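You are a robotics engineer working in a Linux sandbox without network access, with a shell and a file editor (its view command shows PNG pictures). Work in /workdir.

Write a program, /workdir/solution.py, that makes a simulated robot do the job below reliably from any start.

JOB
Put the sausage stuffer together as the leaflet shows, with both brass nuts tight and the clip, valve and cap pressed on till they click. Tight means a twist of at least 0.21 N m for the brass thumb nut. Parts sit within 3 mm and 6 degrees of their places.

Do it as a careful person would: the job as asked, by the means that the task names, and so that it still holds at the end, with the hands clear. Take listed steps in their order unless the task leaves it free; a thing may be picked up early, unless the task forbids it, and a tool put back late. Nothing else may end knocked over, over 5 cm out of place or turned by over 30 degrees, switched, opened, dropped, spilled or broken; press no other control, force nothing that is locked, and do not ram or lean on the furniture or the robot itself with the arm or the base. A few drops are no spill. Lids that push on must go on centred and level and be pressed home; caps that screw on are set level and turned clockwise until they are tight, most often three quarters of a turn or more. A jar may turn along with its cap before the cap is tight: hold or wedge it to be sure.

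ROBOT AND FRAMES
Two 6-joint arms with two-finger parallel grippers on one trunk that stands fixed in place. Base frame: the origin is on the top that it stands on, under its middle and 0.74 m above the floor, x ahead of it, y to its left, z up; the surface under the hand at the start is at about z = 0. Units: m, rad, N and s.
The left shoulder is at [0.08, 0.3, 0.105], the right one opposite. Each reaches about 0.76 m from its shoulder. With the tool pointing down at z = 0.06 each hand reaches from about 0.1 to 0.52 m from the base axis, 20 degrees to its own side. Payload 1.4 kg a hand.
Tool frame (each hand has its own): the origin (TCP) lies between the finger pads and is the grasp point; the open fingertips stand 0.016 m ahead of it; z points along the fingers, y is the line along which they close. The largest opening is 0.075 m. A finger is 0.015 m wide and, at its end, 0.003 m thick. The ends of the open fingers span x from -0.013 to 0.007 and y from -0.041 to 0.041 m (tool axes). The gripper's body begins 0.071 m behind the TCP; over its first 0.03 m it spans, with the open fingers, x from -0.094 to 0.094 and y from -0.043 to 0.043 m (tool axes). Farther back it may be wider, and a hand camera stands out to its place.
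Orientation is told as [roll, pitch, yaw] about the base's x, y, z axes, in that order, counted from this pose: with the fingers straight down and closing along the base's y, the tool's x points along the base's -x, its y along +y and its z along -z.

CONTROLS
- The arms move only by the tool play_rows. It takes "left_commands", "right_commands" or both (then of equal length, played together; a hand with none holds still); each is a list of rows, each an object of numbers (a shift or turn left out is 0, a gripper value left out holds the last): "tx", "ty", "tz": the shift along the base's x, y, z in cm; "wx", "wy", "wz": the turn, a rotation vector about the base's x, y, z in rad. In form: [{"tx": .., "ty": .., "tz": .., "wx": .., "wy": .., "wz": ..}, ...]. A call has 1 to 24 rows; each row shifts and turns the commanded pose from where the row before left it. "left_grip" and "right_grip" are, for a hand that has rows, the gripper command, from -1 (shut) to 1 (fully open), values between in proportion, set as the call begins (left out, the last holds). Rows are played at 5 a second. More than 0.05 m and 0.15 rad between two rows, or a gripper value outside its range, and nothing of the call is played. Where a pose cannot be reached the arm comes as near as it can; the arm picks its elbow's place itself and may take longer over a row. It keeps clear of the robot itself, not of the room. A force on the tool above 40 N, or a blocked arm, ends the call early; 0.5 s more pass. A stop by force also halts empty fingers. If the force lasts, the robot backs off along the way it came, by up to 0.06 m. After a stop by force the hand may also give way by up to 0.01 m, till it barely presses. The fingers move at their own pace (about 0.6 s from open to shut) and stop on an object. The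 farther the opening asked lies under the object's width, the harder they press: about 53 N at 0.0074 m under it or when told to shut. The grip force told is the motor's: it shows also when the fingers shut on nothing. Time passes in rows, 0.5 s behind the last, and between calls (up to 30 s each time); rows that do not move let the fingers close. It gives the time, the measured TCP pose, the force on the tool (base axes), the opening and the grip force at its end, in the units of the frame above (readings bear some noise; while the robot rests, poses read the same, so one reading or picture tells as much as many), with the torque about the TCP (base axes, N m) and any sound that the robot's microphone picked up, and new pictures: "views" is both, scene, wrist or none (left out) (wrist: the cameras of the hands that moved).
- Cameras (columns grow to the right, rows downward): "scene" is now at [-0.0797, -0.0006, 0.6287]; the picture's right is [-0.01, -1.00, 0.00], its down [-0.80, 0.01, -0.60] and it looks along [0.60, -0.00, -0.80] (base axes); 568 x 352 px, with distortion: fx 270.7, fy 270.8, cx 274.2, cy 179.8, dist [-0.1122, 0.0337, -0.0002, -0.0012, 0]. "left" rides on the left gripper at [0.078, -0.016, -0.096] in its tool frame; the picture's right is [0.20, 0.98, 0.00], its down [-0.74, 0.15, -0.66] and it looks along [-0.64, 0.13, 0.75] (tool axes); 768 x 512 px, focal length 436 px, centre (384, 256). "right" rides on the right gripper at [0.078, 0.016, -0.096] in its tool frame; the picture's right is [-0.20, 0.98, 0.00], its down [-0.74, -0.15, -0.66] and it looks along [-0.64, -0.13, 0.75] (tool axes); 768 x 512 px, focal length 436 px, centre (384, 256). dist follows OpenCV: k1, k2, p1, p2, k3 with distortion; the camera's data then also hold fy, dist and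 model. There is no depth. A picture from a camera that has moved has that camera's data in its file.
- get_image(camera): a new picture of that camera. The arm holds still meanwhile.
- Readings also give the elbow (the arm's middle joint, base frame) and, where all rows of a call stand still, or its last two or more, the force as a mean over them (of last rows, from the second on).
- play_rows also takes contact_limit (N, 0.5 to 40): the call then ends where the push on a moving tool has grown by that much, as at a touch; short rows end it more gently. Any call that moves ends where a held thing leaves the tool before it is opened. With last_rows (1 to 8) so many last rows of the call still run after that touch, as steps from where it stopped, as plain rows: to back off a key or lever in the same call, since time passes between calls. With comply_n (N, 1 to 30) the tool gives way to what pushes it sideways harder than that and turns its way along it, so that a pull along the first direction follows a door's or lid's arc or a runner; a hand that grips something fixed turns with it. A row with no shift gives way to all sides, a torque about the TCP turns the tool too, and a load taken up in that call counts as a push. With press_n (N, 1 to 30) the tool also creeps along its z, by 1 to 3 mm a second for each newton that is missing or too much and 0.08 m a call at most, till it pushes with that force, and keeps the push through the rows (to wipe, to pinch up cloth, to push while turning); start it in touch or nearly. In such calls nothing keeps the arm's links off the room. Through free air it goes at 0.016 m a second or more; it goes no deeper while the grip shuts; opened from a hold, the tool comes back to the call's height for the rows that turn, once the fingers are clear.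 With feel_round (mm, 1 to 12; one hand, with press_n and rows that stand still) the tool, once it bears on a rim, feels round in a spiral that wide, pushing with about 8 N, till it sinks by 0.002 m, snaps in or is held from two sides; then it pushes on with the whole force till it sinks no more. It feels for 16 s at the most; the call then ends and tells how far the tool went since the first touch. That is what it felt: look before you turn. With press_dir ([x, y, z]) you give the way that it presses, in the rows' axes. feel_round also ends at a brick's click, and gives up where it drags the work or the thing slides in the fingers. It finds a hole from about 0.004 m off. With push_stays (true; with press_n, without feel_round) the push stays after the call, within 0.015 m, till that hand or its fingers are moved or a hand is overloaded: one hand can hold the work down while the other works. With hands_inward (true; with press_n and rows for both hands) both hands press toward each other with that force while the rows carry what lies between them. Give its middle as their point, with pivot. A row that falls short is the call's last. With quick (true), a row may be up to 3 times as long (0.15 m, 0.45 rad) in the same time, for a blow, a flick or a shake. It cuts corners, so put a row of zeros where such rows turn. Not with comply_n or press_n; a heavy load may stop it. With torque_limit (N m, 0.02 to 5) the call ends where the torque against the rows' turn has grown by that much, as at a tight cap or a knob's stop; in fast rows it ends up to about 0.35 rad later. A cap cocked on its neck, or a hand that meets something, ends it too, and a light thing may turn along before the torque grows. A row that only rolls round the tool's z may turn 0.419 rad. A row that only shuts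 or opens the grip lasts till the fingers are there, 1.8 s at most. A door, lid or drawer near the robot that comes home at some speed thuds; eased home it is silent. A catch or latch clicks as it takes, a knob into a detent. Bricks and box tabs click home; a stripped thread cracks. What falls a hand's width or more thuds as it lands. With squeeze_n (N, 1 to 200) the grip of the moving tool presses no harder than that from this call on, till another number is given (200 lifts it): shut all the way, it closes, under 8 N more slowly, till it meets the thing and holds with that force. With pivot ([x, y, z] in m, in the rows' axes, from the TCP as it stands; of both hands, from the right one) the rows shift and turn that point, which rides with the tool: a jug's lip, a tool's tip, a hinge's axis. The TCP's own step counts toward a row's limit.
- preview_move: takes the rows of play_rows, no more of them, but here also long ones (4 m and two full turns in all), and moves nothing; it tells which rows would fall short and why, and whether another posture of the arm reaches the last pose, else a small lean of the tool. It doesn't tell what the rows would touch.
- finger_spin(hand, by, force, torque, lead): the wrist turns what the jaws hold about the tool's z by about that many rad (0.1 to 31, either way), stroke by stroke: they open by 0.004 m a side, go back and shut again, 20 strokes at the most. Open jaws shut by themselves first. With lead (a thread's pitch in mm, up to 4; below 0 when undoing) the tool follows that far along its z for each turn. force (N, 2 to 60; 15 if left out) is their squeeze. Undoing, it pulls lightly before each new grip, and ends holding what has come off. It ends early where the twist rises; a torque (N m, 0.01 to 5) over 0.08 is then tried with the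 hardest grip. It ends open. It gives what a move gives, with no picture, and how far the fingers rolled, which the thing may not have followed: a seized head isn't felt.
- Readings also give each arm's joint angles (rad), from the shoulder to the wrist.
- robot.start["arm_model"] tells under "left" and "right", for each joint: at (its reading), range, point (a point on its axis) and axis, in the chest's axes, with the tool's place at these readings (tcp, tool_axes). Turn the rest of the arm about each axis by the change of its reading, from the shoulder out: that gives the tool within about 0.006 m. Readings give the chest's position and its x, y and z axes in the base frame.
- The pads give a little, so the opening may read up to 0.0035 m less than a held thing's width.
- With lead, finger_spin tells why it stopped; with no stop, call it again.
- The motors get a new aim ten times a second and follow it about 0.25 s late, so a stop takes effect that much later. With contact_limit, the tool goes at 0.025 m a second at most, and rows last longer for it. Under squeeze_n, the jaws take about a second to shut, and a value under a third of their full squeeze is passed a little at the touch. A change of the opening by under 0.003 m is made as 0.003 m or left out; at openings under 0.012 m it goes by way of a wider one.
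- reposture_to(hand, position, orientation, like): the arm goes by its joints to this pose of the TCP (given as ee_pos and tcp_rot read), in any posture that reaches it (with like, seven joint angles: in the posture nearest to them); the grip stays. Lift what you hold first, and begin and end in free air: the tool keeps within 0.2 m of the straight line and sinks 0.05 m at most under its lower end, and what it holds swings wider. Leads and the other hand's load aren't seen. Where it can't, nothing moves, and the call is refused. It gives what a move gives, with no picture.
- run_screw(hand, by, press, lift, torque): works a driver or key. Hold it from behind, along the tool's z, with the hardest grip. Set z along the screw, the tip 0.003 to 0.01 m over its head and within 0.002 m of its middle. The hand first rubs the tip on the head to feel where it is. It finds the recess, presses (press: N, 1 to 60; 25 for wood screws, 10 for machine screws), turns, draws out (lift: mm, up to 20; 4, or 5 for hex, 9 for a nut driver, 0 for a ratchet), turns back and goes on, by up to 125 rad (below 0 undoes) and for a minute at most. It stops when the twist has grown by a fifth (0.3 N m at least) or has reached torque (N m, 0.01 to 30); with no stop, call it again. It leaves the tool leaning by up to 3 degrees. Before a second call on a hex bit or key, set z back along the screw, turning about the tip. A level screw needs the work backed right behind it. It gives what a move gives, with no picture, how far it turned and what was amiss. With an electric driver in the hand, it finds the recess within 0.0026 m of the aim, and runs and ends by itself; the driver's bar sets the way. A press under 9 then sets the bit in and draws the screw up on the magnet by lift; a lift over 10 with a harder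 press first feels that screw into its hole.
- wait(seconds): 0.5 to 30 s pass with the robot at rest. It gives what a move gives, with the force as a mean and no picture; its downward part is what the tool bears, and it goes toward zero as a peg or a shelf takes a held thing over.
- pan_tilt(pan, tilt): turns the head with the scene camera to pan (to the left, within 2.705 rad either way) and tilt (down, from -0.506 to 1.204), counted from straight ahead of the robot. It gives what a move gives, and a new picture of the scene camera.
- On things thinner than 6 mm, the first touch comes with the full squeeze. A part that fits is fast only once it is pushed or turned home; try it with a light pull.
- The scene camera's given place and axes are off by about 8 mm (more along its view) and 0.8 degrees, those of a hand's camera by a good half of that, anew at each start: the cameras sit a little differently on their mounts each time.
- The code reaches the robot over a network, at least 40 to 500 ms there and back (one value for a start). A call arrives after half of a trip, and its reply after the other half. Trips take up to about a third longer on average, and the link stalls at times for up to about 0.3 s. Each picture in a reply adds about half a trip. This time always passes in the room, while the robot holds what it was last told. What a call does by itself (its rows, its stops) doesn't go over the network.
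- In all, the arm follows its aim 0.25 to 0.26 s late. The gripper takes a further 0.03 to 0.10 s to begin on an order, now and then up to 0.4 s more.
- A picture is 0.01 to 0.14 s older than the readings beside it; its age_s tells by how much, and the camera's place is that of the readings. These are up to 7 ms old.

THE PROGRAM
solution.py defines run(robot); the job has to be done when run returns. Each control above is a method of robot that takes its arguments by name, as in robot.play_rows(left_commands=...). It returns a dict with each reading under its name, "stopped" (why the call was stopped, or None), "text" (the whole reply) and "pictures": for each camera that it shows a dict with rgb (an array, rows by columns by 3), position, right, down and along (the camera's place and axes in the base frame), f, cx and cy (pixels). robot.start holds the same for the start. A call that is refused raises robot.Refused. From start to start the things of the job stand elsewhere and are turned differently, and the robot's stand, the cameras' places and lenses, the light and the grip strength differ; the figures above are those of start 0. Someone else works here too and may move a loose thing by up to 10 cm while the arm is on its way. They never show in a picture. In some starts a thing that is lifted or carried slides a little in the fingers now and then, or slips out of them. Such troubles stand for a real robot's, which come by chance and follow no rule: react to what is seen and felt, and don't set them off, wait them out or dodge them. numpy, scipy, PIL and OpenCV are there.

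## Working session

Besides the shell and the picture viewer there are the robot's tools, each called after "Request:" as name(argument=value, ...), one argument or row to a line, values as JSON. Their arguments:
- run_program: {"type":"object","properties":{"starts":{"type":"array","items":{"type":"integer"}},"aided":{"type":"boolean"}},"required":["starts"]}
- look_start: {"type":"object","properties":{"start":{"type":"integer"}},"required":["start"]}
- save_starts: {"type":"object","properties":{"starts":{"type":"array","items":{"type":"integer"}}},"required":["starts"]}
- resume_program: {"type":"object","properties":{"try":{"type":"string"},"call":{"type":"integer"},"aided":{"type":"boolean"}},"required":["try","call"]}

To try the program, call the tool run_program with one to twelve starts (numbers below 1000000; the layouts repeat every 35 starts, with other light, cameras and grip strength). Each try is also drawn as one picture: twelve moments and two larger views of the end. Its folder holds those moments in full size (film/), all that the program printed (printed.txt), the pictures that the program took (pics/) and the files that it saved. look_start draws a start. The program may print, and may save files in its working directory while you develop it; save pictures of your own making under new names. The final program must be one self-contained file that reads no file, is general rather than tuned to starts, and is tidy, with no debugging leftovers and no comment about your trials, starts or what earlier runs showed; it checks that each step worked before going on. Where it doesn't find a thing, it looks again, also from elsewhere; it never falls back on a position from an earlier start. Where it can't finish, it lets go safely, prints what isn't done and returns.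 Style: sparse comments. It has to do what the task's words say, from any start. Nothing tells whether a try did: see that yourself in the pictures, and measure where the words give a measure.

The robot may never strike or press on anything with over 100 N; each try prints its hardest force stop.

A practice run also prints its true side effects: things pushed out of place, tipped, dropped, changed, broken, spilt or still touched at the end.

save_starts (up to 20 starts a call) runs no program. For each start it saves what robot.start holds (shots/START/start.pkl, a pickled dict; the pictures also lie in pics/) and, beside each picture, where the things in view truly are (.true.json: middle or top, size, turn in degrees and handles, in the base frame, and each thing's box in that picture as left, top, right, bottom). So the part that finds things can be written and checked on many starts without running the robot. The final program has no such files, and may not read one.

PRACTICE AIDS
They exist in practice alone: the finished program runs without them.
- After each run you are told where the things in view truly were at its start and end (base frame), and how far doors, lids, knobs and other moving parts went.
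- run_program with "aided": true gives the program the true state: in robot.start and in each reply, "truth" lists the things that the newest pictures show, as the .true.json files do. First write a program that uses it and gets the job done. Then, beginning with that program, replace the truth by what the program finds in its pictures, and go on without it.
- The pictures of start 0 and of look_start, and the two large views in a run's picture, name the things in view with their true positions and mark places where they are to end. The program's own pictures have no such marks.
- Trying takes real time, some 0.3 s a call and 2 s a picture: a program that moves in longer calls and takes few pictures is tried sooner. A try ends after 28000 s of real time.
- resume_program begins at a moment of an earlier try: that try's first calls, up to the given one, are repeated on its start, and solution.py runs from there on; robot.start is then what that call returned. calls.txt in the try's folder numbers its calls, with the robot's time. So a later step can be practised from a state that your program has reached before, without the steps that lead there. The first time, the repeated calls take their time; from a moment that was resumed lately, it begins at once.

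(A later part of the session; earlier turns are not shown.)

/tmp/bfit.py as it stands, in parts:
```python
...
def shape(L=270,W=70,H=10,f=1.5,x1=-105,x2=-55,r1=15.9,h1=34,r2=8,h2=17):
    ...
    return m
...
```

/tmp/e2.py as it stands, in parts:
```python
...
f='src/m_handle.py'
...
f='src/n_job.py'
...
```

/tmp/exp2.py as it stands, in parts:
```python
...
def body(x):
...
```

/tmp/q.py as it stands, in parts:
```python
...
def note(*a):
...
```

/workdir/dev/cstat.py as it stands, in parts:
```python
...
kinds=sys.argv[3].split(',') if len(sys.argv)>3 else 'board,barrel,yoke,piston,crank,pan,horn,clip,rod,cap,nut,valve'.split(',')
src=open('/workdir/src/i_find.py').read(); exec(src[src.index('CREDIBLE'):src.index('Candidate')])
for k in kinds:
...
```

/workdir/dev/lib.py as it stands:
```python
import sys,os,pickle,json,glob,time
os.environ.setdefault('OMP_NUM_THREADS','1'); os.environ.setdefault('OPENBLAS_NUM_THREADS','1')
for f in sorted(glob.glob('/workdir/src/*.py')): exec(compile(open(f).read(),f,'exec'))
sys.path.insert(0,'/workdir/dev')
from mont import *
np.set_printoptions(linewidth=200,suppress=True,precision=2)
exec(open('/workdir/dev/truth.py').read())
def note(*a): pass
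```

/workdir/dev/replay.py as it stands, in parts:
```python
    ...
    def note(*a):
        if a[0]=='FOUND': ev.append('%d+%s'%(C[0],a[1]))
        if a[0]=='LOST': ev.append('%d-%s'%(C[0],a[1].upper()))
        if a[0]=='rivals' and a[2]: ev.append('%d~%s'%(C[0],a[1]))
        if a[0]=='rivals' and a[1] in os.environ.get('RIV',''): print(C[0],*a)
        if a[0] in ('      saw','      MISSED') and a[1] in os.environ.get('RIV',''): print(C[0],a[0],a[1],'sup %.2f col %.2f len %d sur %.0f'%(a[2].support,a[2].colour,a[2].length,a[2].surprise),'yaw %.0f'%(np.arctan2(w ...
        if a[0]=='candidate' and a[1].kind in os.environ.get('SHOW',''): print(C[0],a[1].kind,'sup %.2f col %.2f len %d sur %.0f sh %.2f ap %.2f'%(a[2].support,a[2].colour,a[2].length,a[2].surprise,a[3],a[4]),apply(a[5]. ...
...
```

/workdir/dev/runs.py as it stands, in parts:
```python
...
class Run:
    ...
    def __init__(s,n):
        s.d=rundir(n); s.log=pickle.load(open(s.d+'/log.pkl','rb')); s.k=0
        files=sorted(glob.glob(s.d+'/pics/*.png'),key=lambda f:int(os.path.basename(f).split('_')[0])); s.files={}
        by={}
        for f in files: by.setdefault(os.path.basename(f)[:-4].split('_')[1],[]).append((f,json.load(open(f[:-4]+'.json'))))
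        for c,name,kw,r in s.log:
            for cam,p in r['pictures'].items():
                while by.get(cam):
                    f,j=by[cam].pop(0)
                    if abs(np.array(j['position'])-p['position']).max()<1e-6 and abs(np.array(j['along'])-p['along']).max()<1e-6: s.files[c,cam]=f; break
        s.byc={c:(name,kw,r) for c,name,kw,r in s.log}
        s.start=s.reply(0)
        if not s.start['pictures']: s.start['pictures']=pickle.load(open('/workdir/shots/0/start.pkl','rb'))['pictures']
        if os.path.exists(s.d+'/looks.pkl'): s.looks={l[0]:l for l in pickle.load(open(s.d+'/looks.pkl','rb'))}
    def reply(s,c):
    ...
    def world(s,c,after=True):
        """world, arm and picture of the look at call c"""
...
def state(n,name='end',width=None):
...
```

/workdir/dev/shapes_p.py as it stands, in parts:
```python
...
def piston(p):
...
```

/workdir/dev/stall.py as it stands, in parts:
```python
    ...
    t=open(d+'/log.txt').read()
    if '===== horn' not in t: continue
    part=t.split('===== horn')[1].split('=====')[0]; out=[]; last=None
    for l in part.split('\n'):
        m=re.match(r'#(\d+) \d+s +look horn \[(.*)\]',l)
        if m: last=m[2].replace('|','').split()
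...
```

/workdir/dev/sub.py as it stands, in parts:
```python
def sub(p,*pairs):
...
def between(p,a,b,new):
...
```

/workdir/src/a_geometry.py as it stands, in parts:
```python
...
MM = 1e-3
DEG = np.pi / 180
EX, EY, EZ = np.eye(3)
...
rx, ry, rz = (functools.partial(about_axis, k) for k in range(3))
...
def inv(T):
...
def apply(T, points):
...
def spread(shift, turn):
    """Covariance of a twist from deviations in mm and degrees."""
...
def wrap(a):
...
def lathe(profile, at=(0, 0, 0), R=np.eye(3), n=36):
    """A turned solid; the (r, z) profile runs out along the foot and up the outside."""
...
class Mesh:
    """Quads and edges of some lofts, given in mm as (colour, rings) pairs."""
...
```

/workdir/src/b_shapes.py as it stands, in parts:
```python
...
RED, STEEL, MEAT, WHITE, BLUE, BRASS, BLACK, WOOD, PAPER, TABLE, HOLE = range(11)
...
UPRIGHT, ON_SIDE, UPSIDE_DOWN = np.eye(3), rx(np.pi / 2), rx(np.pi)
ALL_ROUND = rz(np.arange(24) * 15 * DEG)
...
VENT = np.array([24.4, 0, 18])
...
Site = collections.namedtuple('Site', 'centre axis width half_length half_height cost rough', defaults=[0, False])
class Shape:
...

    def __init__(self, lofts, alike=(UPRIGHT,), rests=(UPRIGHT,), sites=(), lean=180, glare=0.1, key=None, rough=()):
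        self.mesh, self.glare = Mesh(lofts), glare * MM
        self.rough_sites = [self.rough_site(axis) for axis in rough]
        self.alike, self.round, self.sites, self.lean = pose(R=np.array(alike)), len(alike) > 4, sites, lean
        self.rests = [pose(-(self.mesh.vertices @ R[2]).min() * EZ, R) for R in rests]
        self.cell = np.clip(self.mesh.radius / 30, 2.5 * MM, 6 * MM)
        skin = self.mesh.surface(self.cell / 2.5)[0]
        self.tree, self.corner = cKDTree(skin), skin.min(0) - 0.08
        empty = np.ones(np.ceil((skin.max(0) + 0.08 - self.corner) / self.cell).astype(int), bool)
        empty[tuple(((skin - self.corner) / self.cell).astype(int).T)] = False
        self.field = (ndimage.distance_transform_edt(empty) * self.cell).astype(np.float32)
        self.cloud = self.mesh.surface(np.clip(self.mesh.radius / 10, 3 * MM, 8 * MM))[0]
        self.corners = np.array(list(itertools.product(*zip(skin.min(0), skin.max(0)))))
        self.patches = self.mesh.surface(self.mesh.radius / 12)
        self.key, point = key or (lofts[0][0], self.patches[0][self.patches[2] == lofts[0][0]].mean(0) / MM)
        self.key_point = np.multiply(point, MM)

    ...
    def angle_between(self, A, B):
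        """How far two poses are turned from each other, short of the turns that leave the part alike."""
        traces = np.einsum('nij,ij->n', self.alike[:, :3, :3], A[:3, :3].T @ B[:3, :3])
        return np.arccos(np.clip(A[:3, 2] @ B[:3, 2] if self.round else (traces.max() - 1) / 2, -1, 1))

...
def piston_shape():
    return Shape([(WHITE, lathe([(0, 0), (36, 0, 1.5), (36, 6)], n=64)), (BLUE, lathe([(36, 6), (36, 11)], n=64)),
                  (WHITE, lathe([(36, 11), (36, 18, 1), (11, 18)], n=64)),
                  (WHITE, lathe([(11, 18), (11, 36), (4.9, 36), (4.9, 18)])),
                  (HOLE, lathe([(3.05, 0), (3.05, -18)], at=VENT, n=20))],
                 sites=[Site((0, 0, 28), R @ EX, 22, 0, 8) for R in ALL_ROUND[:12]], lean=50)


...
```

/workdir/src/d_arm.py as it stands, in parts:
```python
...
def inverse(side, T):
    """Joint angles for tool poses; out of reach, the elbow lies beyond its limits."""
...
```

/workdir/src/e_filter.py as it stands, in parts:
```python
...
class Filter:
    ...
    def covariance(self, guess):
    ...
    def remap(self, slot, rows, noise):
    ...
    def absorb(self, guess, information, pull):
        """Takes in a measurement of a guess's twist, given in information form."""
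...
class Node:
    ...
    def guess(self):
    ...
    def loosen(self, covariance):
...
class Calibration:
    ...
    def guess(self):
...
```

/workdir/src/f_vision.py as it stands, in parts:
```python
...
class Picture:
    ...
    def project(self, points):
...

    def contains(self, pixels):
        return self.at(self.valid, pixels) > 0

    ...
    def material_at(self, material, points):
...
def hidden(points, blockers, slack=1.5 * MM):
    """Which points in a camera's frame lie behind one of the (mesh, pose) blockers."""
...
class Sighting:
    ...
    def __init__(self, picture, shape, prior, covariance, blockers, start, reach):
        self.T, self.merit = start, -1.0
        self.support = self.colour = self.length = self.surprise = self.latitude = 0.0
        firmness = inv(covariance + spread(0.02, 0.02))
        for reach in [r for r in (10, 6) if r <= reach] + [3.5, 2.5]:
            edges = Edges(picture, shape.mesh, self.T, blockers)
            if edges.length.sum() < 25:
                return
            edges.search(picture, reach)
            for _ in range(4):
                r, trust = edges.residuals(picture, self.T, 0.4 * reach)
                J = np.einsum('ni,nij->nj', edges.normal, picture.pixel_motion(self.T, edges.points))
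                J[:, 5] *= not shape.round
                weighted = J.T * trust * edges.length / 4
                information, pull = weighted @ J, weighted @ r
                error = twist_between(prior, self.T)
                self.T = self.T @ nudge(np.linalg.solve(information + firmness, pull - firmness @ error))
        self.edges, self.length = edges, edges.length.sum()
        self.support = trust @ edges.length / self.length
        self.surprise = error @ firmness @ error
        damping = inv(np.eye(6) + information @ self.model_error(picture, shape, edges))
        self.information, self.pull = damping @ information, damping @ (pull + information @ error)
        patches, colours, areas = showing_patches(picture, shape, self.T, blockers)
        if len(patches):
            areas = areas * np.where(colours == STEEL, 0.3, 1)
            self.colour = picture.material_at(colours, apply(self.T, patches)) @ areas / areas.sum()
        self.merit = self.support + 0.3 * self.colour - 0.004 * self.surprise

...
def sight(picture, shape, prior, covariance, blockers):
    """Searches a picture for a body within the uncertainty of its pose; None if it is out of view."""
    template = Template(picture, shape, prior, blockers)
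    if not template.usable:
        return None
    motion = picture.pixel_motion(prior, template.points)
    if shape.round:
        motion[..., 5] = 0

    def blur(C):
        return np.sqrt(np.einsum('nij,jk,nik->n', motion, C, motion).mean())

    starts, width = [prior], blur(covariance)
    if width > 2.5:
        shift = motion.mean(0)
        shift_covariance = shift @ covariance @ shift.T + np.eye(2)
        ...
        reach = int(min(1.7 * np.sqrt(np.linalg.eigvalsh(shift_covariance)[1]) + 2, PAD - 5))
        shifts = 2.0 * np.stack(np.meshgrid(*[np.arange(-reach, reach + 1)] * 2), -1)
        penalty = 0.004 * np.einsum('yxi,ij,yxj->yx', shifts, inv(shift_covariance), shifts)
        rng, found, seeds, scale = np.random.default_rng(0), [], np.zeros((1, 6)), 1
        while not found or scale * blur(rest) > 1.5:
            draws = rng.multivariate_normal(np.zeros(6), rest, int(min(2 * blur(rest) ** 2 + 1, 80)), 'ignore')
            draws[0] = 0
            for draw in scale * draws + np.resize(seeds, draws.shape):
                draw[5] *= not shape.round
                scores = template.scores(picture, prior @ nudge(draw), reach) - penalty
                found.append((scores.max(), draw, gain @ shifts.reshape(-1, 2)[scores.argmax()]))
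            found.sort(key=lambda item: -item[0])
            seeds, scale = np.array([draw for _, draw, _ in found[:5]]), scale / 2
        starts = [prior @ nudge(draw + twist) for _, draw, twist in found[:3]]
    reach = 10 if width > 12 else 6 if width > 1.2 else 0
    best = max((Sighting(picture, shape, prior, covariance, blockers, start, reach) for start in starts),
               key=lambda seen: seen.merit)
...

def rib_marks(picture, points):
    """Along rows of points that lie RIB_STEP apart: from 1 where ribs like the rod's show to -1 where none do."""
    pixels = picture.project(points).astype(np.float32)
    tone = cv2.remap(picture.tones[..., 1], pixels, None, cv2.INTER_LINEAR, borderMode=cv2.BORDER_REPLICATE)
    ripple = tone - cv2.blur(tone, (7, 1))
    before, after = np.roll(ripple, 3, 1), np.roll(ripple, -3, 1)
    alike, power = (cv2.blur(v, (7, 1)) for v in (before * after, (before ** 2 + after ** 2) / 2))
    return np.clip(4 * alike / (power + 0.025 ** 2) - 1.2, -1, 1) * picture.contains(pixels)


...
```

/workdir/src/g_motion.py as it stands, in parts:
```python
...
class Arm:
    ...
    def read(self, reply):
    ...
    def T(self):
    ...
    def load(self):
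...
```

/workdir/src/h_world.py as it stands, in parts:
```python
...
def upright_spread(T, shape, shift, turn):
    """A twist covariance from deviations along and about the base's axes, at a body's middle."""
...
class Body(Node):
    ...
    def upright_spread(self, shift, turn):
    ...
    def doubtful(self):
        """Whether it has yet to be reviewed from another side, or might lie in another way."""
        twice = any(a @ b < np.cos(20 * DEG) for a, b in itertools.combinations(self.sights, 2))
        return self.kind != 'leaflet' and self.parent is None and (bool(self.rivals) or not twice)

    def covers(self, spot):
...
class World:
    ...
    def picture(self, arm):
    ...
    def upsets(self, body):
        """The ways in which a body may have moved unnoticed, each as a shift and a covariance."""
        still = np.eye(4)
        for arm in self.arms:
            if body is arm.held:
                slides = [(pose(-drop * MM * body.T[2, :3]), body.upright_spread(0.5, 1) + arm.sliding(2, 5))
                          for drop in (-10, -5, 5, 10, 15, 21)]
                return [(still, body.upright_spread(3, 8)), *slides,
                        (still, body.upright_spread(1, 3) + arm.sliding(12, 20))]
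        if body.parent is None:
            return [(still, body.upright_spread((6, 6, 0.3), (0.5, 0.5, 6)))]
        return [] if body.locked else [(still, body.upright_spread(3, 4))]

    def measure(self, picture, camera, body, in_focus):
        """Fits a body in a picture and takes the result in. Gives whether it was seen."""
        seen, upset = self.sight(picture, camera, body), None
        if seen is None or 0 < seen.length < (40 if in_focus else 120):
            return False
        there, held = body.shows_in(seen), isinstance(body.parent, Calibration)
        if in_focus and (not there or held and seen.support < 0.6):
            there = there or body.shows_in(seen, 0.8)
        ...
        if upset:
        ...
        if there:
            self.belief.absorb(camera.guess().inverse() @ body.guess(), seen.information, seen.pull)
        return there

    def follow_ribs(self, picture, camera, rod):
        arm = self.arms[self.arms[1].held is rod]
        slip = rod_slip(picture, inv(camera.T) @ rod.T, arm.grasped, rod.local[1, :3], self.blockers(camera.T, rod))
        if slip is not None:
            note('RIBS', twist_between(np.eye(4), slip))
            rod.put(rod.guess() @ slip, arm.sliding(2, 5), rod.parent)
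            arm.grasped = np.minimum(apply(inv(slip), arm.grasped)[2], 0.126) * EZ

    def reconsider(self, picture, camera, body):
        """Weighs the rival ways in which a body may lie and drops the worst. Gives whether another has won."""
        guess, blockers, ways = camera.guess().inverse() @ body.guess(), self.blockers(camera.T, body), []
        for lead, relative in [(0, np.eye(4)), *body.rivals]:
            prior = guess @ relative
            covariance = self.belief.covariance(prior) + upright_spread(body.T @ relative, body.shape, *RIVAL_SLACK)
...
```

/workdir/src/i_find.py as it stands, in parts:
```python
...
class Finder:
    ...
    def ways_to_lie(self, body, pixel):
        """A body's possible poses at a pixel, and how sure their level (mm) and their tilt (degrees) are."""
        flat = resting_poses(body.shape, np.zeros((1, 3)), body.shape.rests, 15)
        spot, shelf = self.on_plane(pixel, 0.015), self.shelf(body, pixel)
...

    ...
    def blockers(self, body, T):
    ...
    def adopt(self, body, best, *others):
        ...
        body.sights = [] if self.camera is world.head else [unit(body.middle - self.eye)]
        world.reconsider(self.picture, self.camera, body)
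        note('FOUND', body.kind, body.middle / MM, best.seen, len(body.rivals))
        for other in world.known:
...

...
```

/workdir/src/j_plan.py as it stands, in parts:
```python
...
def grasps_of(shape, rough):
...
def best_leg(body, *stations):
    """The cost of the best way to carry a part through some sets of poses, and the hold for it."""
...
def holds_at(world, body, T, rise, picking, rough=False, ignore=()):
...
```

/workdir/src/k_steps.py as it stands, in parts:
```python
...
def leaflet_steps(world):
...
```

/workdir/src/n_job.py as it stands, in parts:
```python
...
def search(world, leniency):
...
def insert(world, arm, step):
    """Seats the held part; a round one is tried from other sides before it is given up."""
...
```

View /tmp/m.png

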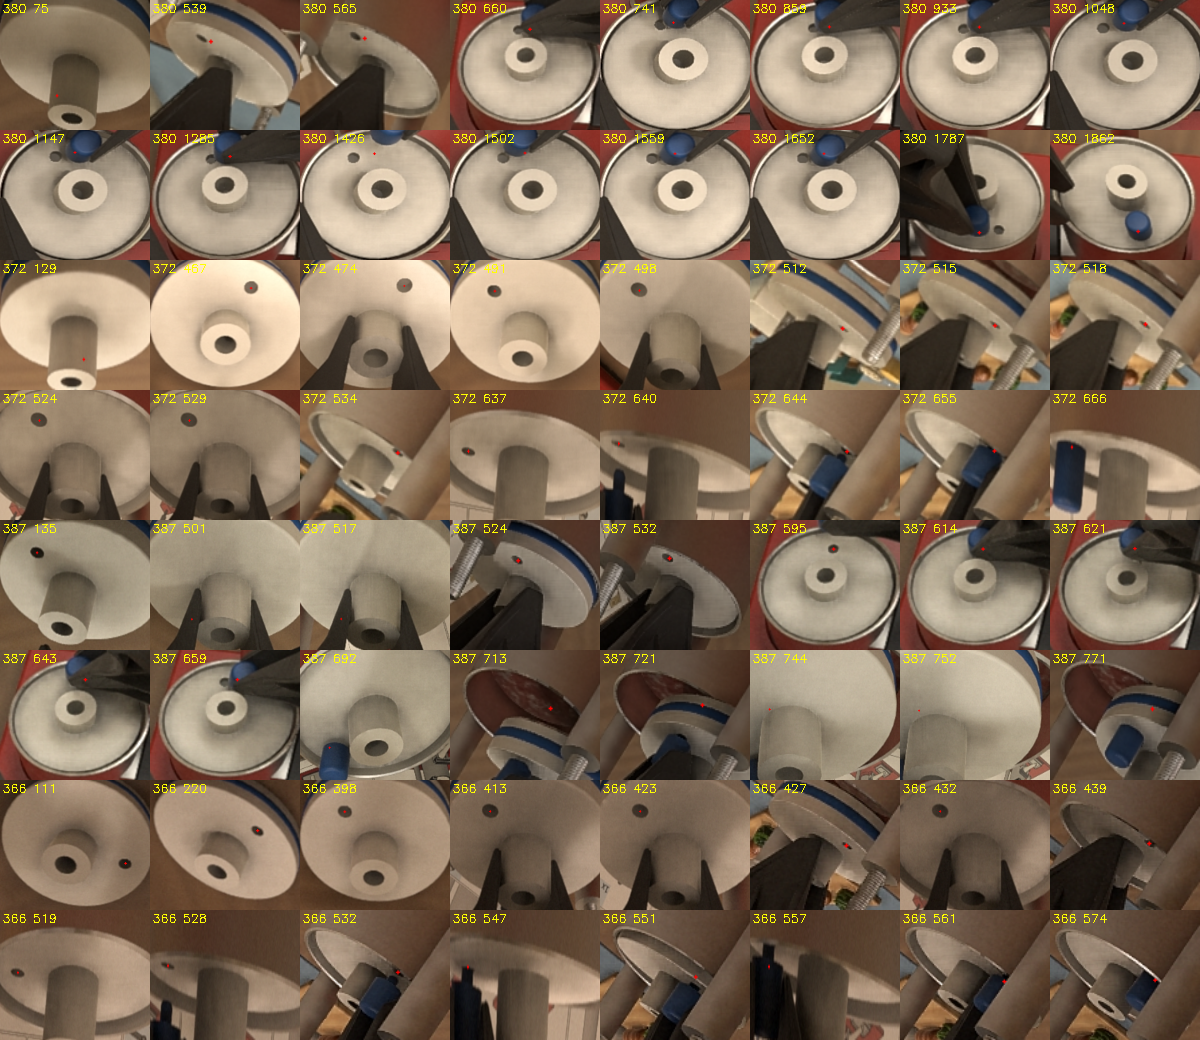

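```bash
cd /workdir; nproc; cp -r src /tmp/src_044; cat > /tmp/e.py <<'E'
import sys; sys.path.insert(0,'dev'); from sub import *
sub('src/b_shapes.py',
"""    def __init__(self, lofts, alike=(UPRIGHT,), rests=(UPRIGHT,), sites=(), lean=180, glare=0.1, key=None, rough=()):
        self.mesh, self.glare = Mesh(lofts), glare * MM
""",
"""    def __init__(self, lofts, alike=(UPRIGHT,), rests=(UPRIGHT,), sites=(), lean=180, glare=0.1, key=None, rough=(),
                 lathed=False):
        self.mesh, self.glare, self.lathed = Mesh(lofts), glare * MM, lathed or len(alike) > 4
""",
"A[:3, 2] @ B[:3, 2] if self.round else","A[:3, 2] @ B[:3, 2] if self.lathed else",
"""                  (WHITE, lathe([(11, 18), (11, 36), (4.9, 36), (4.9, 18)])),
                  (HOLE, lathe([(3.05, 0), (3.05, -18)], at=VENT, n=20))],
                 sites=[Site((0, 0, 28), R @ EX, 22, 0, 8) for R in ALL_ROUND[:12]], lean=50)
""",
"""                  (WHITE, lathe([(11, 18), (11, 36), (4.9, 36), (4.9, 18)]))],
                 sites=[Site((0, 0, 28), R @ EX, 22, 0, 8) for R in ALL_ROUND[:12]], lean=50, lathed=True)
""")
sub('src/f_vision.py',"J[:, 5] *= not shape.round","J[:, 5] *= not shape.lathed",
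"    if shape.round:\n        motion","    if shape.lathed:\n        motion",
"draw[5] *= not shape.round","draw[5] *= not shape.lathed",
"""    def contains(self, pixels):""",
"""    def tone_at(self, points):
        pixels = self.project(points).astype(np.float32)
        return cv2.remap(self.tones[..., 1], pixels, None, cv2.INTER_LINEAR, borderMode=cv2.BORDER_REPLICATE)

    def contains(self, pixels):""",
"""    pixels = picture.project(points).astype(np.float32)
    tone = cv2.remap(picture.tones[..., 1], pixels, None, cv2.INTER_LINEAR, borderMode=cv2.BORDER_REPLICATE)
""","""    tone = picture.tone_at(points)
""",
"-1, 1) * picture.contains(pixels)\n","-1, 1) * picture.contains(picture.project(points))\n",
'''def rib_marks(picture, points):''',
'''def vent_turn(picture, T, blockers, plugged):
    """The turn that takes the piston's vent to the dark spot, or to the blue valve, that shows; None if none does."""
    angles = np.arange(-180, 180) * DEG
    spots = rz(angles) @ (VENT + 9 * plugged * EZ) * MM
    core, halo = (apply(T, spots[:, None] + radius * MM * ALL_ROUND[::2, 0]) for radius in (1.5, 5))
    if plugged:
        marks = picture.material_at(BLUE, halo).mean(1) - 0.5
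    else:
        marks = picture.tone_at(halo).min(1) - picture.tone_at(core).mean(1)
    marks *= picture.contains(picture.project(halo)).all(1) & (halo[..., 2] > 0.02).all(1)
    marks[marks > 0] *= ~hidden(apply(T, spots[marks > 0]), blockers)
    vent_turn.marks = marks
    if marks.max() < 0.12:
        return None
    offsets = wrap(angles - angles[marks.argmax()])
    weights = np.maximum(marks - marks.max() / 2, 0) * (abs(offsets) < 20 * DEG)
    return angles[marks.argmax()] + offsets @ weights / weights.sum()


def rib_marks(picture, points):''')
E
python3 /tmp/e.py; cat > /tmp/a.py <<'E'
exec(open('/workdir/dev/runs.py').read())
from multiprocessing import Pool
def job(n):
    R=Run('44.'+n); out=[]
    for c in sorted(R.looks):
        st=R.looks[c][4]
        if not st['bodies'][5][2] or st['bodies'][4][3]: continue
        w,arm,pic=R.world(c); p=w['piston']; T=inv(arm.camera.T)@p.T
        if not pic.contains(pic.project(T[:3,3])) or T[2,3]<0.03: continue
        pl=w['valve'].locked
        t=vent_turn(pic,T,w.blockers(arm.camera.T,*([w['valve']] if pl else [])),pl)
        m=vent_turn.marks; k=m.argmax(); second=m[abs(wrap((np.arange(360)-k)*DEG))>25*DEG].max()
        if m.max()>0.05: out.append('%d%s:%s(%.2f/%.2f)'%(c,'V'*pl+'h'*(p.parent in [a.calibration for a in w.arms]),'-' if t is None else '%.0f'%(t/DEG),m.max(),second))
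    return n,out
with Pool(4) as P:
    for n,out in P.imap(job,['372','387','366','379','377','384']): print(n,*out,flush=True)
E
time python3 /tmp/a.py
```

```text
2
372 135:-0(0.85/-0.04) 467:-0(0.69/-0.00) 469:-1(0.68/-0.01) 474h:-0(0.59/-0.01) 479h:-0(0.60/-0.01) 484:-1(0.71/0.01) 491:0(0.91/-0.02) 493:0(0.82/0.00) 498h:-0(0.62/-0.00) 505h:-0(0.72/0.00) 511h:-0(0.71/0.00) 512h:-1(0.13/-0.01) 514h:-0(0.71/0.00) 515h:-0(0.34/-0.01) 517h:-0(0.66/-0.01) 518h:-0(0.39/-0.01) 521h:-0(0.72/0.00) 522h:-1(0.40/-0.01) 524h:-0(0.67/0.00) 525h:-1(0.16/-0.01) 529h:-0(0.64/0.00) 530h:-1(0.35/-0.01) 533:-0(0.77/-0.02) 534:1(0.12/-0.02) 631:-1(0.70/-0.01) 637:-0(0.75/-0.01) 638:-(0.10/-0.01) 640:-1(0.25/0.00) 641:-0(0.35/0.00) 643:-1(0.31/0.00) 644:-0(0.24/-0.01) 666V:-10(0.42/0.29) 667V:-0(0.48/-0.24) 676V:7(0.48/0.25) 709V:62(0.48/0.47) 741V:1(0.39/0.18)
387 135:-0(1.35/-0.03) 141:-1(1.18/-0.00) 285:-(0.05/-0.01) 292:-(0.05/-0.01) 494:-1(1.19/-0.01) 496:-1(0.19/-0.01) 515h:1(0.50/-0.00) 518h:1(0.59/0.00) 521h:1(0.61/0.00) 524h:2(0.65/-0.01) 527h:1(0.62/0.00) 532h:2(0.69/-0.01) 535:-0(0.93/-0.02) 536:0(0.82/-0.01) 595:0(0.80/-0.01) 620:-(0.05/-0.00) 624:-(0.08/0.03) 713:-(0.05/0.00) 725:-(0.06/0.02) 771V:-125(0.19/0.00) 783V:1(0.48/0.16) 1339V:83(0.42/-0.08) 1341V:84(0.30/-0.16) 1358Vh:69(0.44/0.40) 1361Vh:70(0.46/0.41) 1364Vh:70(0.46/0.43) 1367Vh:71(0.43/0.39) 1370Vh:66(0.43/0.36) 1375Vh:70(0.41/0.29) 1378V:80(0.20/-0.19) 1379V:70(0.44/0.36) 1412V:92(0.48/0.46) 1415V:92(0.48/0.47) 1418V:93(0.48/0.46) 1421V:92(0.49/0.47) 1424V:92(0.47/0.37) 1428V:93(0.48/0.41)
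366 111:-0(1.12/-0.02) 220:-1(1.05/-0.01) 222:-0(1.09/0.00) 229:-1(1.19/0.00) 243:-(0.11/-0.01) 247:-(0.11/-0.01) 250:-(0.12/-0.00) 253:-(0.09/-0.00) 256:-(0.12/-0.00) 260:-1(0.13/-0.00) 398:-0(0.75/0.00) 400:-0(0.64/0.01) 406h:-0(0.48/0.00) 413h:-0(0.68/0.00) 419h:-0(0.69/0.00) 420h:0(0.28/-0.01) 423h:-0(0.70/0.00) 424h:-0(0.64/0.00) 426h:-0(0.69/0.00) 427h:-1(0.56/-0.00) 429h:-0(0.69/0.00) 430h:-1(0.69/0.00) 432h:-1(0.70/0.00) 433h:-1(0.33/-0.01) 438h:-1(0.67/0.00) 439h:-1(0.14/0.00) 442:-0(0.81/-0.01) 443:0(0.12/0.01) 519:0(0.72/-0.00) 525:0(0.69/-0.00) 526:0(0.18/0.00) 528:1(0.46/0.00) 529:1(0.50/-0.01) 531:1(0.21/-0.01) 532:-1(0.65/-0.01) 573V:2(0.37/0.36) 574V:6(0.34/-0.28) 583V:2(0.47/0.01) 590V:0(0.47/-0.17) 593V:0(0.46/-0.17) 598Vh:-0(0.46/-0.17) 604Vh:-0(0.42/-0.18) 605Vh:-2(0.46/-0.06) 607Vh:0(0.45/-0.18) 608Vh:-1(0.45/-0.16) 612Vh:0(0.45/-0.18) 613Vh:-1(0.44/-0.11) 616V:0(0.45/-0.17) 617V:-1(0.44/-0.11) 661V:5(0.36/0.25)
379 98:1(0.91/-0.00) 104:-0(0.94/-0.00) 109:-0(0.16/-0.00) 166:0(1.22/0.00) 194:-0(1.06/-0.01) 246:-(0.06/-0.00) 259:0(0.61/-0.02) 306:-0(1.00/0.00) 308:-0(1.04/-0.01) 313:-0(1.03/-0.00) 330:-0(0.96/-0.00) 388:1(0.13/-0.01) 529:0(1.12/-0.01) 532:1(1.11/-0.00) 539h:0(0.85/-0.03) 546h:0(0.69/-0.02) 552h:-0(0.68/-0.00) 553h:0(0.42/0.00) 555h:0(0.68/-0.01) 556h:-0(0.49/-0.00) 558h:0(0.66/-0.01) 559h:-0(0.50/0.00) 561h:0(0.64/0.00) 562h:-1(0.62/0.00) 564h:0(0.64/-0.02) 565h:0(0.68/-0.00) 569h:-0(0.65/0.00) 570h:-0(0.70/0.01) 573:0(0.90/0.00) 574:-0(0.83/-0.02) 681:-0(0.92/0.00) 684:-0(1.14/-0.01) 687:1(0.68/0.00) 719V:-1(0.46/-0.18) 729V:-1(0.48/-0.00) 736V:-1(0.46/-0.17) 738V:-2(0.44/-0.18) 749Vh:29(0.48/0.46) 752Vh:6(0.46/0.43) 757Vh:4(0.44/0.41) 760V:-2(0.41/-0.18) 761V:29(0.46/0.45) 807V:-0(0.22/-0.00)
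377 66:0(0.74/-0.01) 71:0(0.49/-0.01) 138:1(0.74/-0.01) 163:1(0.74/-0.00) 239:1(0.87/0.00) 241:1(0.87/-0.00) 249:0(0.93/-0.00) 267:-(0.10/-0.01) 270:-(0.09/-0.02) 274:-(0.10/-0.02) 283:-(0.08/-0.01) 287:-(0.08/-0.01) 290:-(0.08/-0.00) 294:-(0.09/-0.02) 300:-(0.08/-0.01) 303:-(0.08/-0.00) 307:-(0.08/-0.01) 319:1(0.22/-0.01) 321:-(0.08/-0.01) 370:1(0.60/-0.01) 378:-2(0.49/0.00) 454:0(0.96/-0.02) 456:0(0.68/-0.03) 461h:-0(0.50/-0.00) 468h:-0(0.58/-0.01) 474h:-0(0.59/0.00) 477h:0(0.63/0.00) 478h:0(0.17/0.00) 480h:0(0.63/0.00) 481h:1(0.21/-0.01) 483h:0(0.60/0.00) 484h:-0(0.28/0.00) 487h:0(0.62/-0.00) 488h:2(0.29/-0.01) 491h:0(0.67/0.00) 492h:1(0.40/-0.01) 496h:0(0.61/-0.01) 497h:1(0.37/-0.01) 500:0(0.74/-0.01) 501:1(0.39/-0.01) 564:1(0.54/-0.01) 668V:-1(0.48/-0.18) 677V:-1(0.47/-0.17) 690V:2(0.46/0.00) 712V:12(0.48/0.45) 716V:11(0.48/0.40) 719V:13(0.48/0.47) 722V:10(0.49/0.39) 724V:0(0.41/-0.00) 725V:-2(0.46/0.14) 729V:-3(0.42/0.06)
384 73:0(0.85/-0.01) 107:-0(0.97/-0.00) 411:-1(0.93/-0.00) 413:-2(0.48/-0.00) 470:0(1.50/-0.02) 472:0(1.38/0.00) 494h:-0(0.39/-0.00) 497h:0(0.54/-0.00) 500h:0(0.51/0.00) 503h:0(0.51/-0.01) 506h:-0(0.58/0.00) 511h:-0(0.60/-0.01) 514:-0(0.79/-0.00) 515:-1(0.68/-0.02) 573:0(0.42/-0.01) 625V:-1(0.48/-0.18) 636V:4(0.48/0.31) 713V:-5(0.25/-0.05)
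real	1m28.518s
user	2m43.228s
sys	0m4.692s
```

```bash
cd /workdir; cat > /tmp/e.py <<'E'
import sys; sys.path.insert(0,'dev'); from sub import *
between('src/f_vision.py','def vent_turn(','def rib_marks(',
'''def vent_turn(picture, T, blockers, plugged):
    """The turn that takes the piston's vent to the dark spot that shows, or to a valve that is plainly elsewhere."""
    angles = wrap(np.arange(360) * DEG)
    spots = rz(angles) @ (VENT + 9 * plugged * EZ) * MM
    core, halo = (apply(T, spots[:, None] + radius * MM * ALL_ROUND[::2, 0]) for radius in (1.5, 5))
    if plugged:
        marks = picture.material_at(BLUE, halo).mean(1) - 0.5
    else:
        marks = picture.tone_at(halo).min(1) - picture.tone_at(core).mean(1)
    marks *= picture.contains(picture.project(halo)).all(1) & ~hidden(apply(T, spots), blockers)
    if marks.max() < 0.12 or plugged and marks[0] > -0.3:
        return None
    offsets = wrap(angles - angles[marks.argmax()])
    weights = np.maximum(marks - marks.max() / 2, 0) * (abs(offsets) < 20 * DEG)
    return angles[marks.argmax()] + offsets @ weights / weights.sum()


''')
sub('src/h_world.py',
'''        return self.kind != 'leaflet' and self.parent is None and (bool(self.rivals) or not twice)
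''','''        unturned = self.kind == 'piston' and self.belief.covariance(self.guess())[5, 5] > (20 * DEG) ** 2
        return self.kind != 'leaflet' and self.parent is None and (bool(self.rivals) or unturned or not twice)
''',
"        return [] if body.locked else [(still, body.upright_spread(3, 4))]","        return [] if body.locked or body.fitted else [(still, body.upright_spread(3, 4))]",
'''            self.belief.absorb(camera.guess().inverse() @ body.guess(), seen.information, seen.pull)
        return there

''','''            self.belief.absorb(camera.guess().inverse() @ body.guess(), seen.information, seen.pull)
            if body.kind == 'piston':
                self.find_vent(picture, camera, body)
        return there

    def find_vent(self, picture, camera, piston):
        plugged = self['valve'].locked
        blockers = self.blockers(camera.T, self['valve'] if plugged else None)
        turn = vent_turn(picture, inv(camera.T) @ piston.T, blockers, plugged)
        if turn is not None:
            note('      vent' if abs(turn) < 5 * DEG else 'VENT', turn / DEG, plugged)
            piston.loosen(spread(0, (0, 0, 3 * turn / DEG * (abs(turn) > 4 * DEG))))
            firmness = EZ[2] / ((12 if plugged else 1) * DEG) ** 2 * np.eye(6)[5]
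            self.belief.absorb(piston.guess(), np.diag(firmness), firmness * turn)

''')
sub('src/i_find.py',
'''        world.reconsider(self.picture, self.camera, body)
        note('FOUND\'''','''        world.reconsider(self.picture, self.camera, body)
        if body.kind == 'piston':
            body.loosen(spread(0, (0, 0, 100)))
            world.find_vent(self.picture, self.camera, body)
        note('FOUND\'''')
E
python3 /tmp/e.py; cat dev/sub.py; grep -n "def vent_turn" -A22 src/f_vision.py | tail -8
```

```text
def sub(p,*pairs):
    p='/workdir/'+(p if '/' in p else 'src/'+p); s=open(p).read()
    for a,b in zip(pairs[::2],pairs[1::2]):
        assert s.count(a)==1,(p,a,s.count(a)); s=s.replace(a,b)
    open(p,'w').write(s)
def between(p,a,b,new):
    p='/workdir/'+(p if '/' in p else 'src/'+p); s=open(p).read(); i=s.index(a); j=s.index(b,i) if b else len(s)
    open(p,'w').write(s[:i]+new+s[j:])
346-
347-
348-def rib_marks(picture, points):
349-    """Along rows of points that lie RIB_STEP apart: from 1 where ribs like the rod's show to -1 where none do."""
350-    tone = picture.tone_at(points)
351-    ripple = tone - cv2.blur(tone, (7, 1))
352-    before, after = np.roll(ripple, 3, 1), np.roll(ripple, -3, 1)
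353-    alike, power = (cv2.blur(v, (7, 1)) for v in (before * after, (before ** 2 + after ** 2) / 2))
```

```bash
cd /workdir; cat > /tmp/e.py <<'E'
import sys; sys.path.insert(0,'dev'); from sub import *
sub('src/h_world.py','''            firmness = EZ[2] / ((12 if plugged else 1) * DEG) ** 2 * np.eye(6)[5]
            self.belief.absorb(piston.guess(), np.diag(firmness), firmness * turn)
''','''            firmness = np.eye(6)[5] / ((12 if plugged else 1) * DEG) ** 2
            self.belief.absorb(camera.guess().inverse() @ piston.guess(), np.diag(firmness), firmness * turn)
''')
sub('src/i_find.py',"body.shape.rests, 15)","body.shape.rests, 360 if body.kind == 'piston' else 15)")
E
python3 /tmp/e.py; cat > /tmp/a.py <<'E'
import glob,re
for d in sorted(glob.glob('/workdir/runs/0[2-4]*_start*')):
    if int(d.split('/')[-1][:3])<29: continue
    try: t=open(d+'/log.txt').read()
    except: continue
    for part in t.split('===== ')[1:]:
        name=part.split('\n')[0]; out=[]; h=None
        for l in part.split('\n'):
            m=re.match(r'#(\d+) \d+s +(move|probe|coaxed|slid|TROUBLE|reply.*snap|pressed|look)(.*)',l)
            if not m: continue
            if m[2]=='look':
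                v=re.search(r'\[(.*)\|',m[3]); h=[float(x) for x in v[1].split()]; h=-h[1] if name=='crank' else h[2]
            elif m[2]=='slid': out.append('s%.0f'%h)
            elif m[2]=='pressed':
                if not out or out[-1]!='P': out.append('P')
            else: out.append({'move':'M','probe':'p','coaxed':'c','TROUBLE':'T'}.get(m[2],'SNAP'))
        s=' '.join(out)
        if name!='valve' and 'nut' not in name and re.search(r's-?\d+ (P )?p',s): print(d.split('/')[-1],name,s[:200])
E
python3 /tmp/a.py; grep -c "MISSED frame" runs/044*/log.txt
```

```text
029_start1 horn M p p p s12 s12 p p s16 s16
029_start4 horn M p p s4 s4 p p p p T T T T T T
029_start6 yoke M M T T T T M p s8 s8 p p s0
029_start6 rod M p p s21 s23 p s23 s24 M s22 p s22 s23 M s22 p s-2
029_start9 clip M M p p p p p p s7 P p p p s8 P M s1 P SNAP P
029_start9 rod M p s22 s23 p p p s23 s22 M T M T M T M T M T M T
032_start19 clip M p s4 P p s2 P M s2 P SNAP P
032_start24 rod M p s23 s23 c s23 c s23 c s23 p s22 s22 c s22 c s22 c s22 M s23 c s24 c s24 c s23 p s-0
035_start12 horn M p c s15 s15 c s15 c s15 c s15 p c s25 s25 c s27 c s31 c s35 s35 M T M p s-1
035_start20 horn M M p c p c s28 c s33 c s38 c s38 p c p c p c p c T T M T M M p s-2
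044_start380 rod M p s21 s22 s22 c s22 c s22 c s22 p s23 s22 s20 s22 c s22 c s23 c s24 M s23 c s23 c s22 c s23 p s24 s23 c s22 c s0
044_start386 horn M p s13 s13 c s11 c s11 c s10 p c s30 c s40 c s27 s27 c T T T T T T T T T T T T T T T
runs/044_start362/log.txt:7
runs/044_start366/log.txt:6
runs/044_start372/log.txt:7
runs/044_start373/log.txt:3
runs/044_start377/log.txt:6
runs/044_start379/log.txt:1
runs/044_start380/log.txt:143
runs/044_start382/log.txt:3
runs/044_start384/log.txt:0
runs/044_start385/log.txt:0
runs/044_start386/log.txt:1
runs/044_start387/log.txt:8
```

```bash
cd /workdir; cat > /tmp/a.py <<'E'
exec(open('/workdir/dev/runs.py').read())
rows=[]
for d in sorted(glob.glob('/workdir/runs/0[2-4]*_start*')):
    if int(d.split('/')[-1][:3])<29 or not os.path.exists(d+'/looks.pkl'): continue
    t=open(d+'/log.txt').read()
    if '===== horn' not in t: continue
    part=t.split('===== horn')[1].split('=====')[0]; out=[]; c=None
    for l in part.split('\n'):
        m=re.match(r'#(\d+) \d+s +(move|probe|coaxed|slid|TROUBLE|look)(.*)',l)
        if not m: continue
        if m[2]=='look': v=re.search(r'\[(.*)\]',m[3]); e=[float(x) for x in v[1].replace('|','').split()]
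        elif m[2]=='slid': out.append('s%.0f(%.0f)'%(e[2],e[3]))
        elif m[2]=='probe':
            out.append('p'); c=c or int(m[1])
        elif c: out.append({'move':'M','coaxed':'c','TROUBLE':'T'}[m[2]])
    if not c: continue
    looks=pickle.load(open(d+'/looks.pkl','rb')); l=[x for x in looks if x[0]<=c][-1]; st=l[4]
    local=st['bodies'][8][0]; tool=inv(local)
    # tool axes in the horn's frame: lean toward the tip (-y) of the hand's body
    z=tool[:3,2]; x=tool[:3,0]; up=np.argmax(abs(z[[0,2]]))*2
    lean=np.degrees(np.arctan2(z[1],abs(z[up]))); g=tool[:3,3]/MM
    rows.append((lean,'%s lean %.0f x%+d grip y %.0f  %s'%(d.split('/')[-1],lean,np.sign(x[1]),g[1],' '.join(out)[:110])))
for r in sorted(rows): print(r[1])
E
python3 /tmp/a.py
```

```text
044_start385 lean -11 x+1 grip y -27  p c s-1(0)
029_start0 lean -10 x+1 grip y -26  p p p p p p s-0(0)
031_start0 lean -10 x+1 grip y -38  p c s-1(-0)
032_start12 lean 10 x+1 grip y -49  p s-0(0)
031_start4 lean 19 x-1 grip y -49  p c p c s22(5) s16(3) s16(3) c s18(2) c s17(1) c T M M p s-1(-0)
044_start386 lean 19 x-1 grip y -28  p s13(0) s13(1) c s11(1) c s11(0) c s10(0) p c s30(6) c s40(-2) c s27(-3) s27(-2) c T T T T T T T T T T T T T 
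044_start384 lean 20 x+1 grip y -25  p c s3(-0) s-1(0)
029_start3 lean 20 x-1 grip y -49  p s0(0)
044_start362 lean 20 x+1 grip y -24  p s-1(-0)
029_start4 lean 23 x-1 grip y -33  p p s4(1) s4(1) p p p p T T T T T T
032_start26 lean 28 x-1 grip y -50  p c p s39(36) T T T T M p s-1(0)
044_start377 lean 30 x-1 grip y -34  p s-0(0)
032_start21 lean 39 x-1 grip y -31  p s-1(-0)
044_start382 lean 39 x-1 grip y -33  p s-0(0)
029_start7 lean 40 x-1 grip y -32  p p s-1(-0)
044_start387 lean 40 x-1 grip y -31  p c s-0(0)
044_start366 lean 40 x-1 grip y -30  p s-1(0)
044_start379 lean 40 x-1 grip y -31  p s0(-0)
031_start9 lean 40 x-1 grip y -31  p c s0(-1)
032_start25 lean 40 x-1 grip y -29  p s-1(0)
031_start3 lean 40 x-1 grip y -31  p s-0(-0)
044_start372 lean 40 x-1 grip y -31  p s-1(1)
044_start380 lean 40 x-1 grip y -29  p s-1(0)
044_start373 lean 40 x-1 grip y -30  p s-1(0)
```

```bash
cd /workdir; cat > /tmp/a.py <<'E'
exec(open('/workdir/dev/runs.py').read())
from multiprocessing import Pool
def job(d):
    n='%d.%s'%(int(d.split('/')[-1][:3]),d.split('start')[1])
    try: R,w=state(n,'horn')
    except Exception as e: return n,repr(e)[:50]
    step=leaflet_steps(w)[2]; out=[]
    g=grasps_of(step.body.shape,False)
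    lean=np.round(np.degrees(np.arctan2(g.poses[:,1,2],-g.poses[:,2,2])))
    base=g.costs.copy()
    for lim in (180,150,140):
        g.costs=np.where(abs(lean)>lim,np.inf,base)
        c,h=best_leg(step.body,holds_at(w,step.body,step.seat,step.rise,False))
        out.append('%.1f'%c + (' %s %.0f'%(h.arm.name[0],np.degrees(np.arctan2(h.tool[1,2],abs(h.tool[[0,2],2]).max()))) if h else ''))
    g.costs=base
    return n,out,'yaw %.0f'%np.degrees(np.arctan2(w['frame'].T[1,0],w['frame'].T[0,0])),(w['frame'].T[:2,3]/MM).round()
ds={}
for f in sorted(glob.glob('/workdir/runs/0[2-4]*_start*/state_*_horn.pkl')):
    d=os.path.dirname(f)
    if int(d.split('/')[-1][:3])>=29: ds[int(d.split('start')[1])%35]=d
with Pool(2) as P:
    for r in P.imap(job,[ds[k] for k in sorted(ds)]): print(*r,flush=True)
E
time python3 /tmp/a.py
```

```text
44.385 ['3.5 l -10', '3.5 l -10', '3.5 l -10'] yaw -2 [426.  90.]
44.386 ['3.1 l 40', '3.1 l 40', '3.1 l 40'] yaw -85 [448.  66.]
44.387 ['1.6 r 30', '1.6 r 30', '1.6 r 30'] yaw -89 [417. 139.]
31.3 ['3.1 l 40', '3.1 l 40', '3.1 l 40'] yaw -92 [459.  58.]
31.4 ['3.1 l 40', '3.1 l 40', '3.1 l 40'] yaw -94 [439.  -2.]
29.5 ['3.1 l 40', '3.1 l 40', '3.1 l 40'] yaw -90 [433. -44.]
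29.6 ['3.1 l 40', '3.1 l 40', '3.1 l 40'] yaw -83 [415. 165.]
32.7 ['3.1 l 40', '3.1 l 40', '3.1 l 40'] yaw -89 [407.  37.]
29.8 ['2.1 r 30', '2.1 r 30', '2.1 r 30'] yaw -86 [428. 153.]
31.9 ['3.1 l 40', '3.1 l 40', '3.1 l 40'] yaw -90 [440. -33.]
29.10 ['3.1 l 40', '3.1 l 40', '3.1 l 40'] yaw -90 [420. -51.]
29.11 ['3.1 l 40', '3.1 l 40', '3.1 l 40'] yaw -91 [434.  45.]
44.362 ['1.5 r 30', '1.5 r 30', '1.5 r 30'] yaw -89 [390.  56.]
35.13 ['0.8 r 30', '0.8 r 30', '0.8 r 30'] yaw -94 [395. 163.]
35.14 ['1.9 r 0', '1.9 r 0', '1.9 r 0'] yaw 92 [324. -65.]
35.15 ['0.6 r 30', '0.6 r 30', '0.6 r 30'] yaw -108 [409.  77.]
44.366 ['3.1 l 40', '3.1 l 40', '3.1 l 40'] yaw -96 [447. 247.]
35.17 ['3.1 l 40', '3.1 l 40', '3.1 l 40'] yaw -92 [438.  24.]
35.18 ['3.1 l 40', '3.1 l 40', '3.1 l 40'] yaw -98 [466. -26.]
35.19 ['2.0 r 30', '2.0 r 30', '2.0 r 30'] yaw -94 [410.  32.]
35.20 ['3.1 l 40', '3.1 l 40', '3.1 l 40'] yaw -90 [405.  42.]
32.21 ['3.1 l 40', '3.1 l 40', '3.1 l 40'] yaw -92 [424. -43.]
44.372 ['3.1 l 40', '3.1 l 40', '3.1 l 40'] yaw -94 [452. 251.]
44.373 ['3.1 l 40', '3.1 l 40', '3.1 l 40'] yaw -90 [426.  52.]
32.24 ['0.3 r 20', '0.3 r 20', '0.3 r 20'] yaw -94 [389. 136.]
35.25 ['1.5 r 30', '1.5 r 30', '1.5 r 30'] yaw -96 [429.  52.]
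35.26 ['3.1 l 40', '3.1 l 40', '3.1 l 40'] yaw -87 [381. 252.]
44.377 ['1.2 r 0', '1.2 r 0', '1.2 r 0'] yaw -166 [251.  12.]
44.379 ['1.4 r 30', '1.4 r 30', '1.4 r 30'] yaw -91 [429. 163.]
44.380 ['3.1 l 40', '3.1 l 40', '3.1 l 40'] yaw -81 [411. 147.]
32.31 ['3.1 l 40', '3.1 l 40', '3.1 l 40'] yaw -93 [454.   5.]
44.382 ['3.1 l 40', '3.1 l 40', '3.1 l 40'] yaw -87 [453. -57.]
32.33 ['3.1 l 40', '3.1 l 40', '3.1 l 40'] yaw -89 [432.  32.]
44.384 ['1.6 r 30', '1.6 r 30', '1.6 r 30'] yaw -84 [383. 173.]
real	0m15.113s
user	0m24.040s
sys	0m1.610s
```

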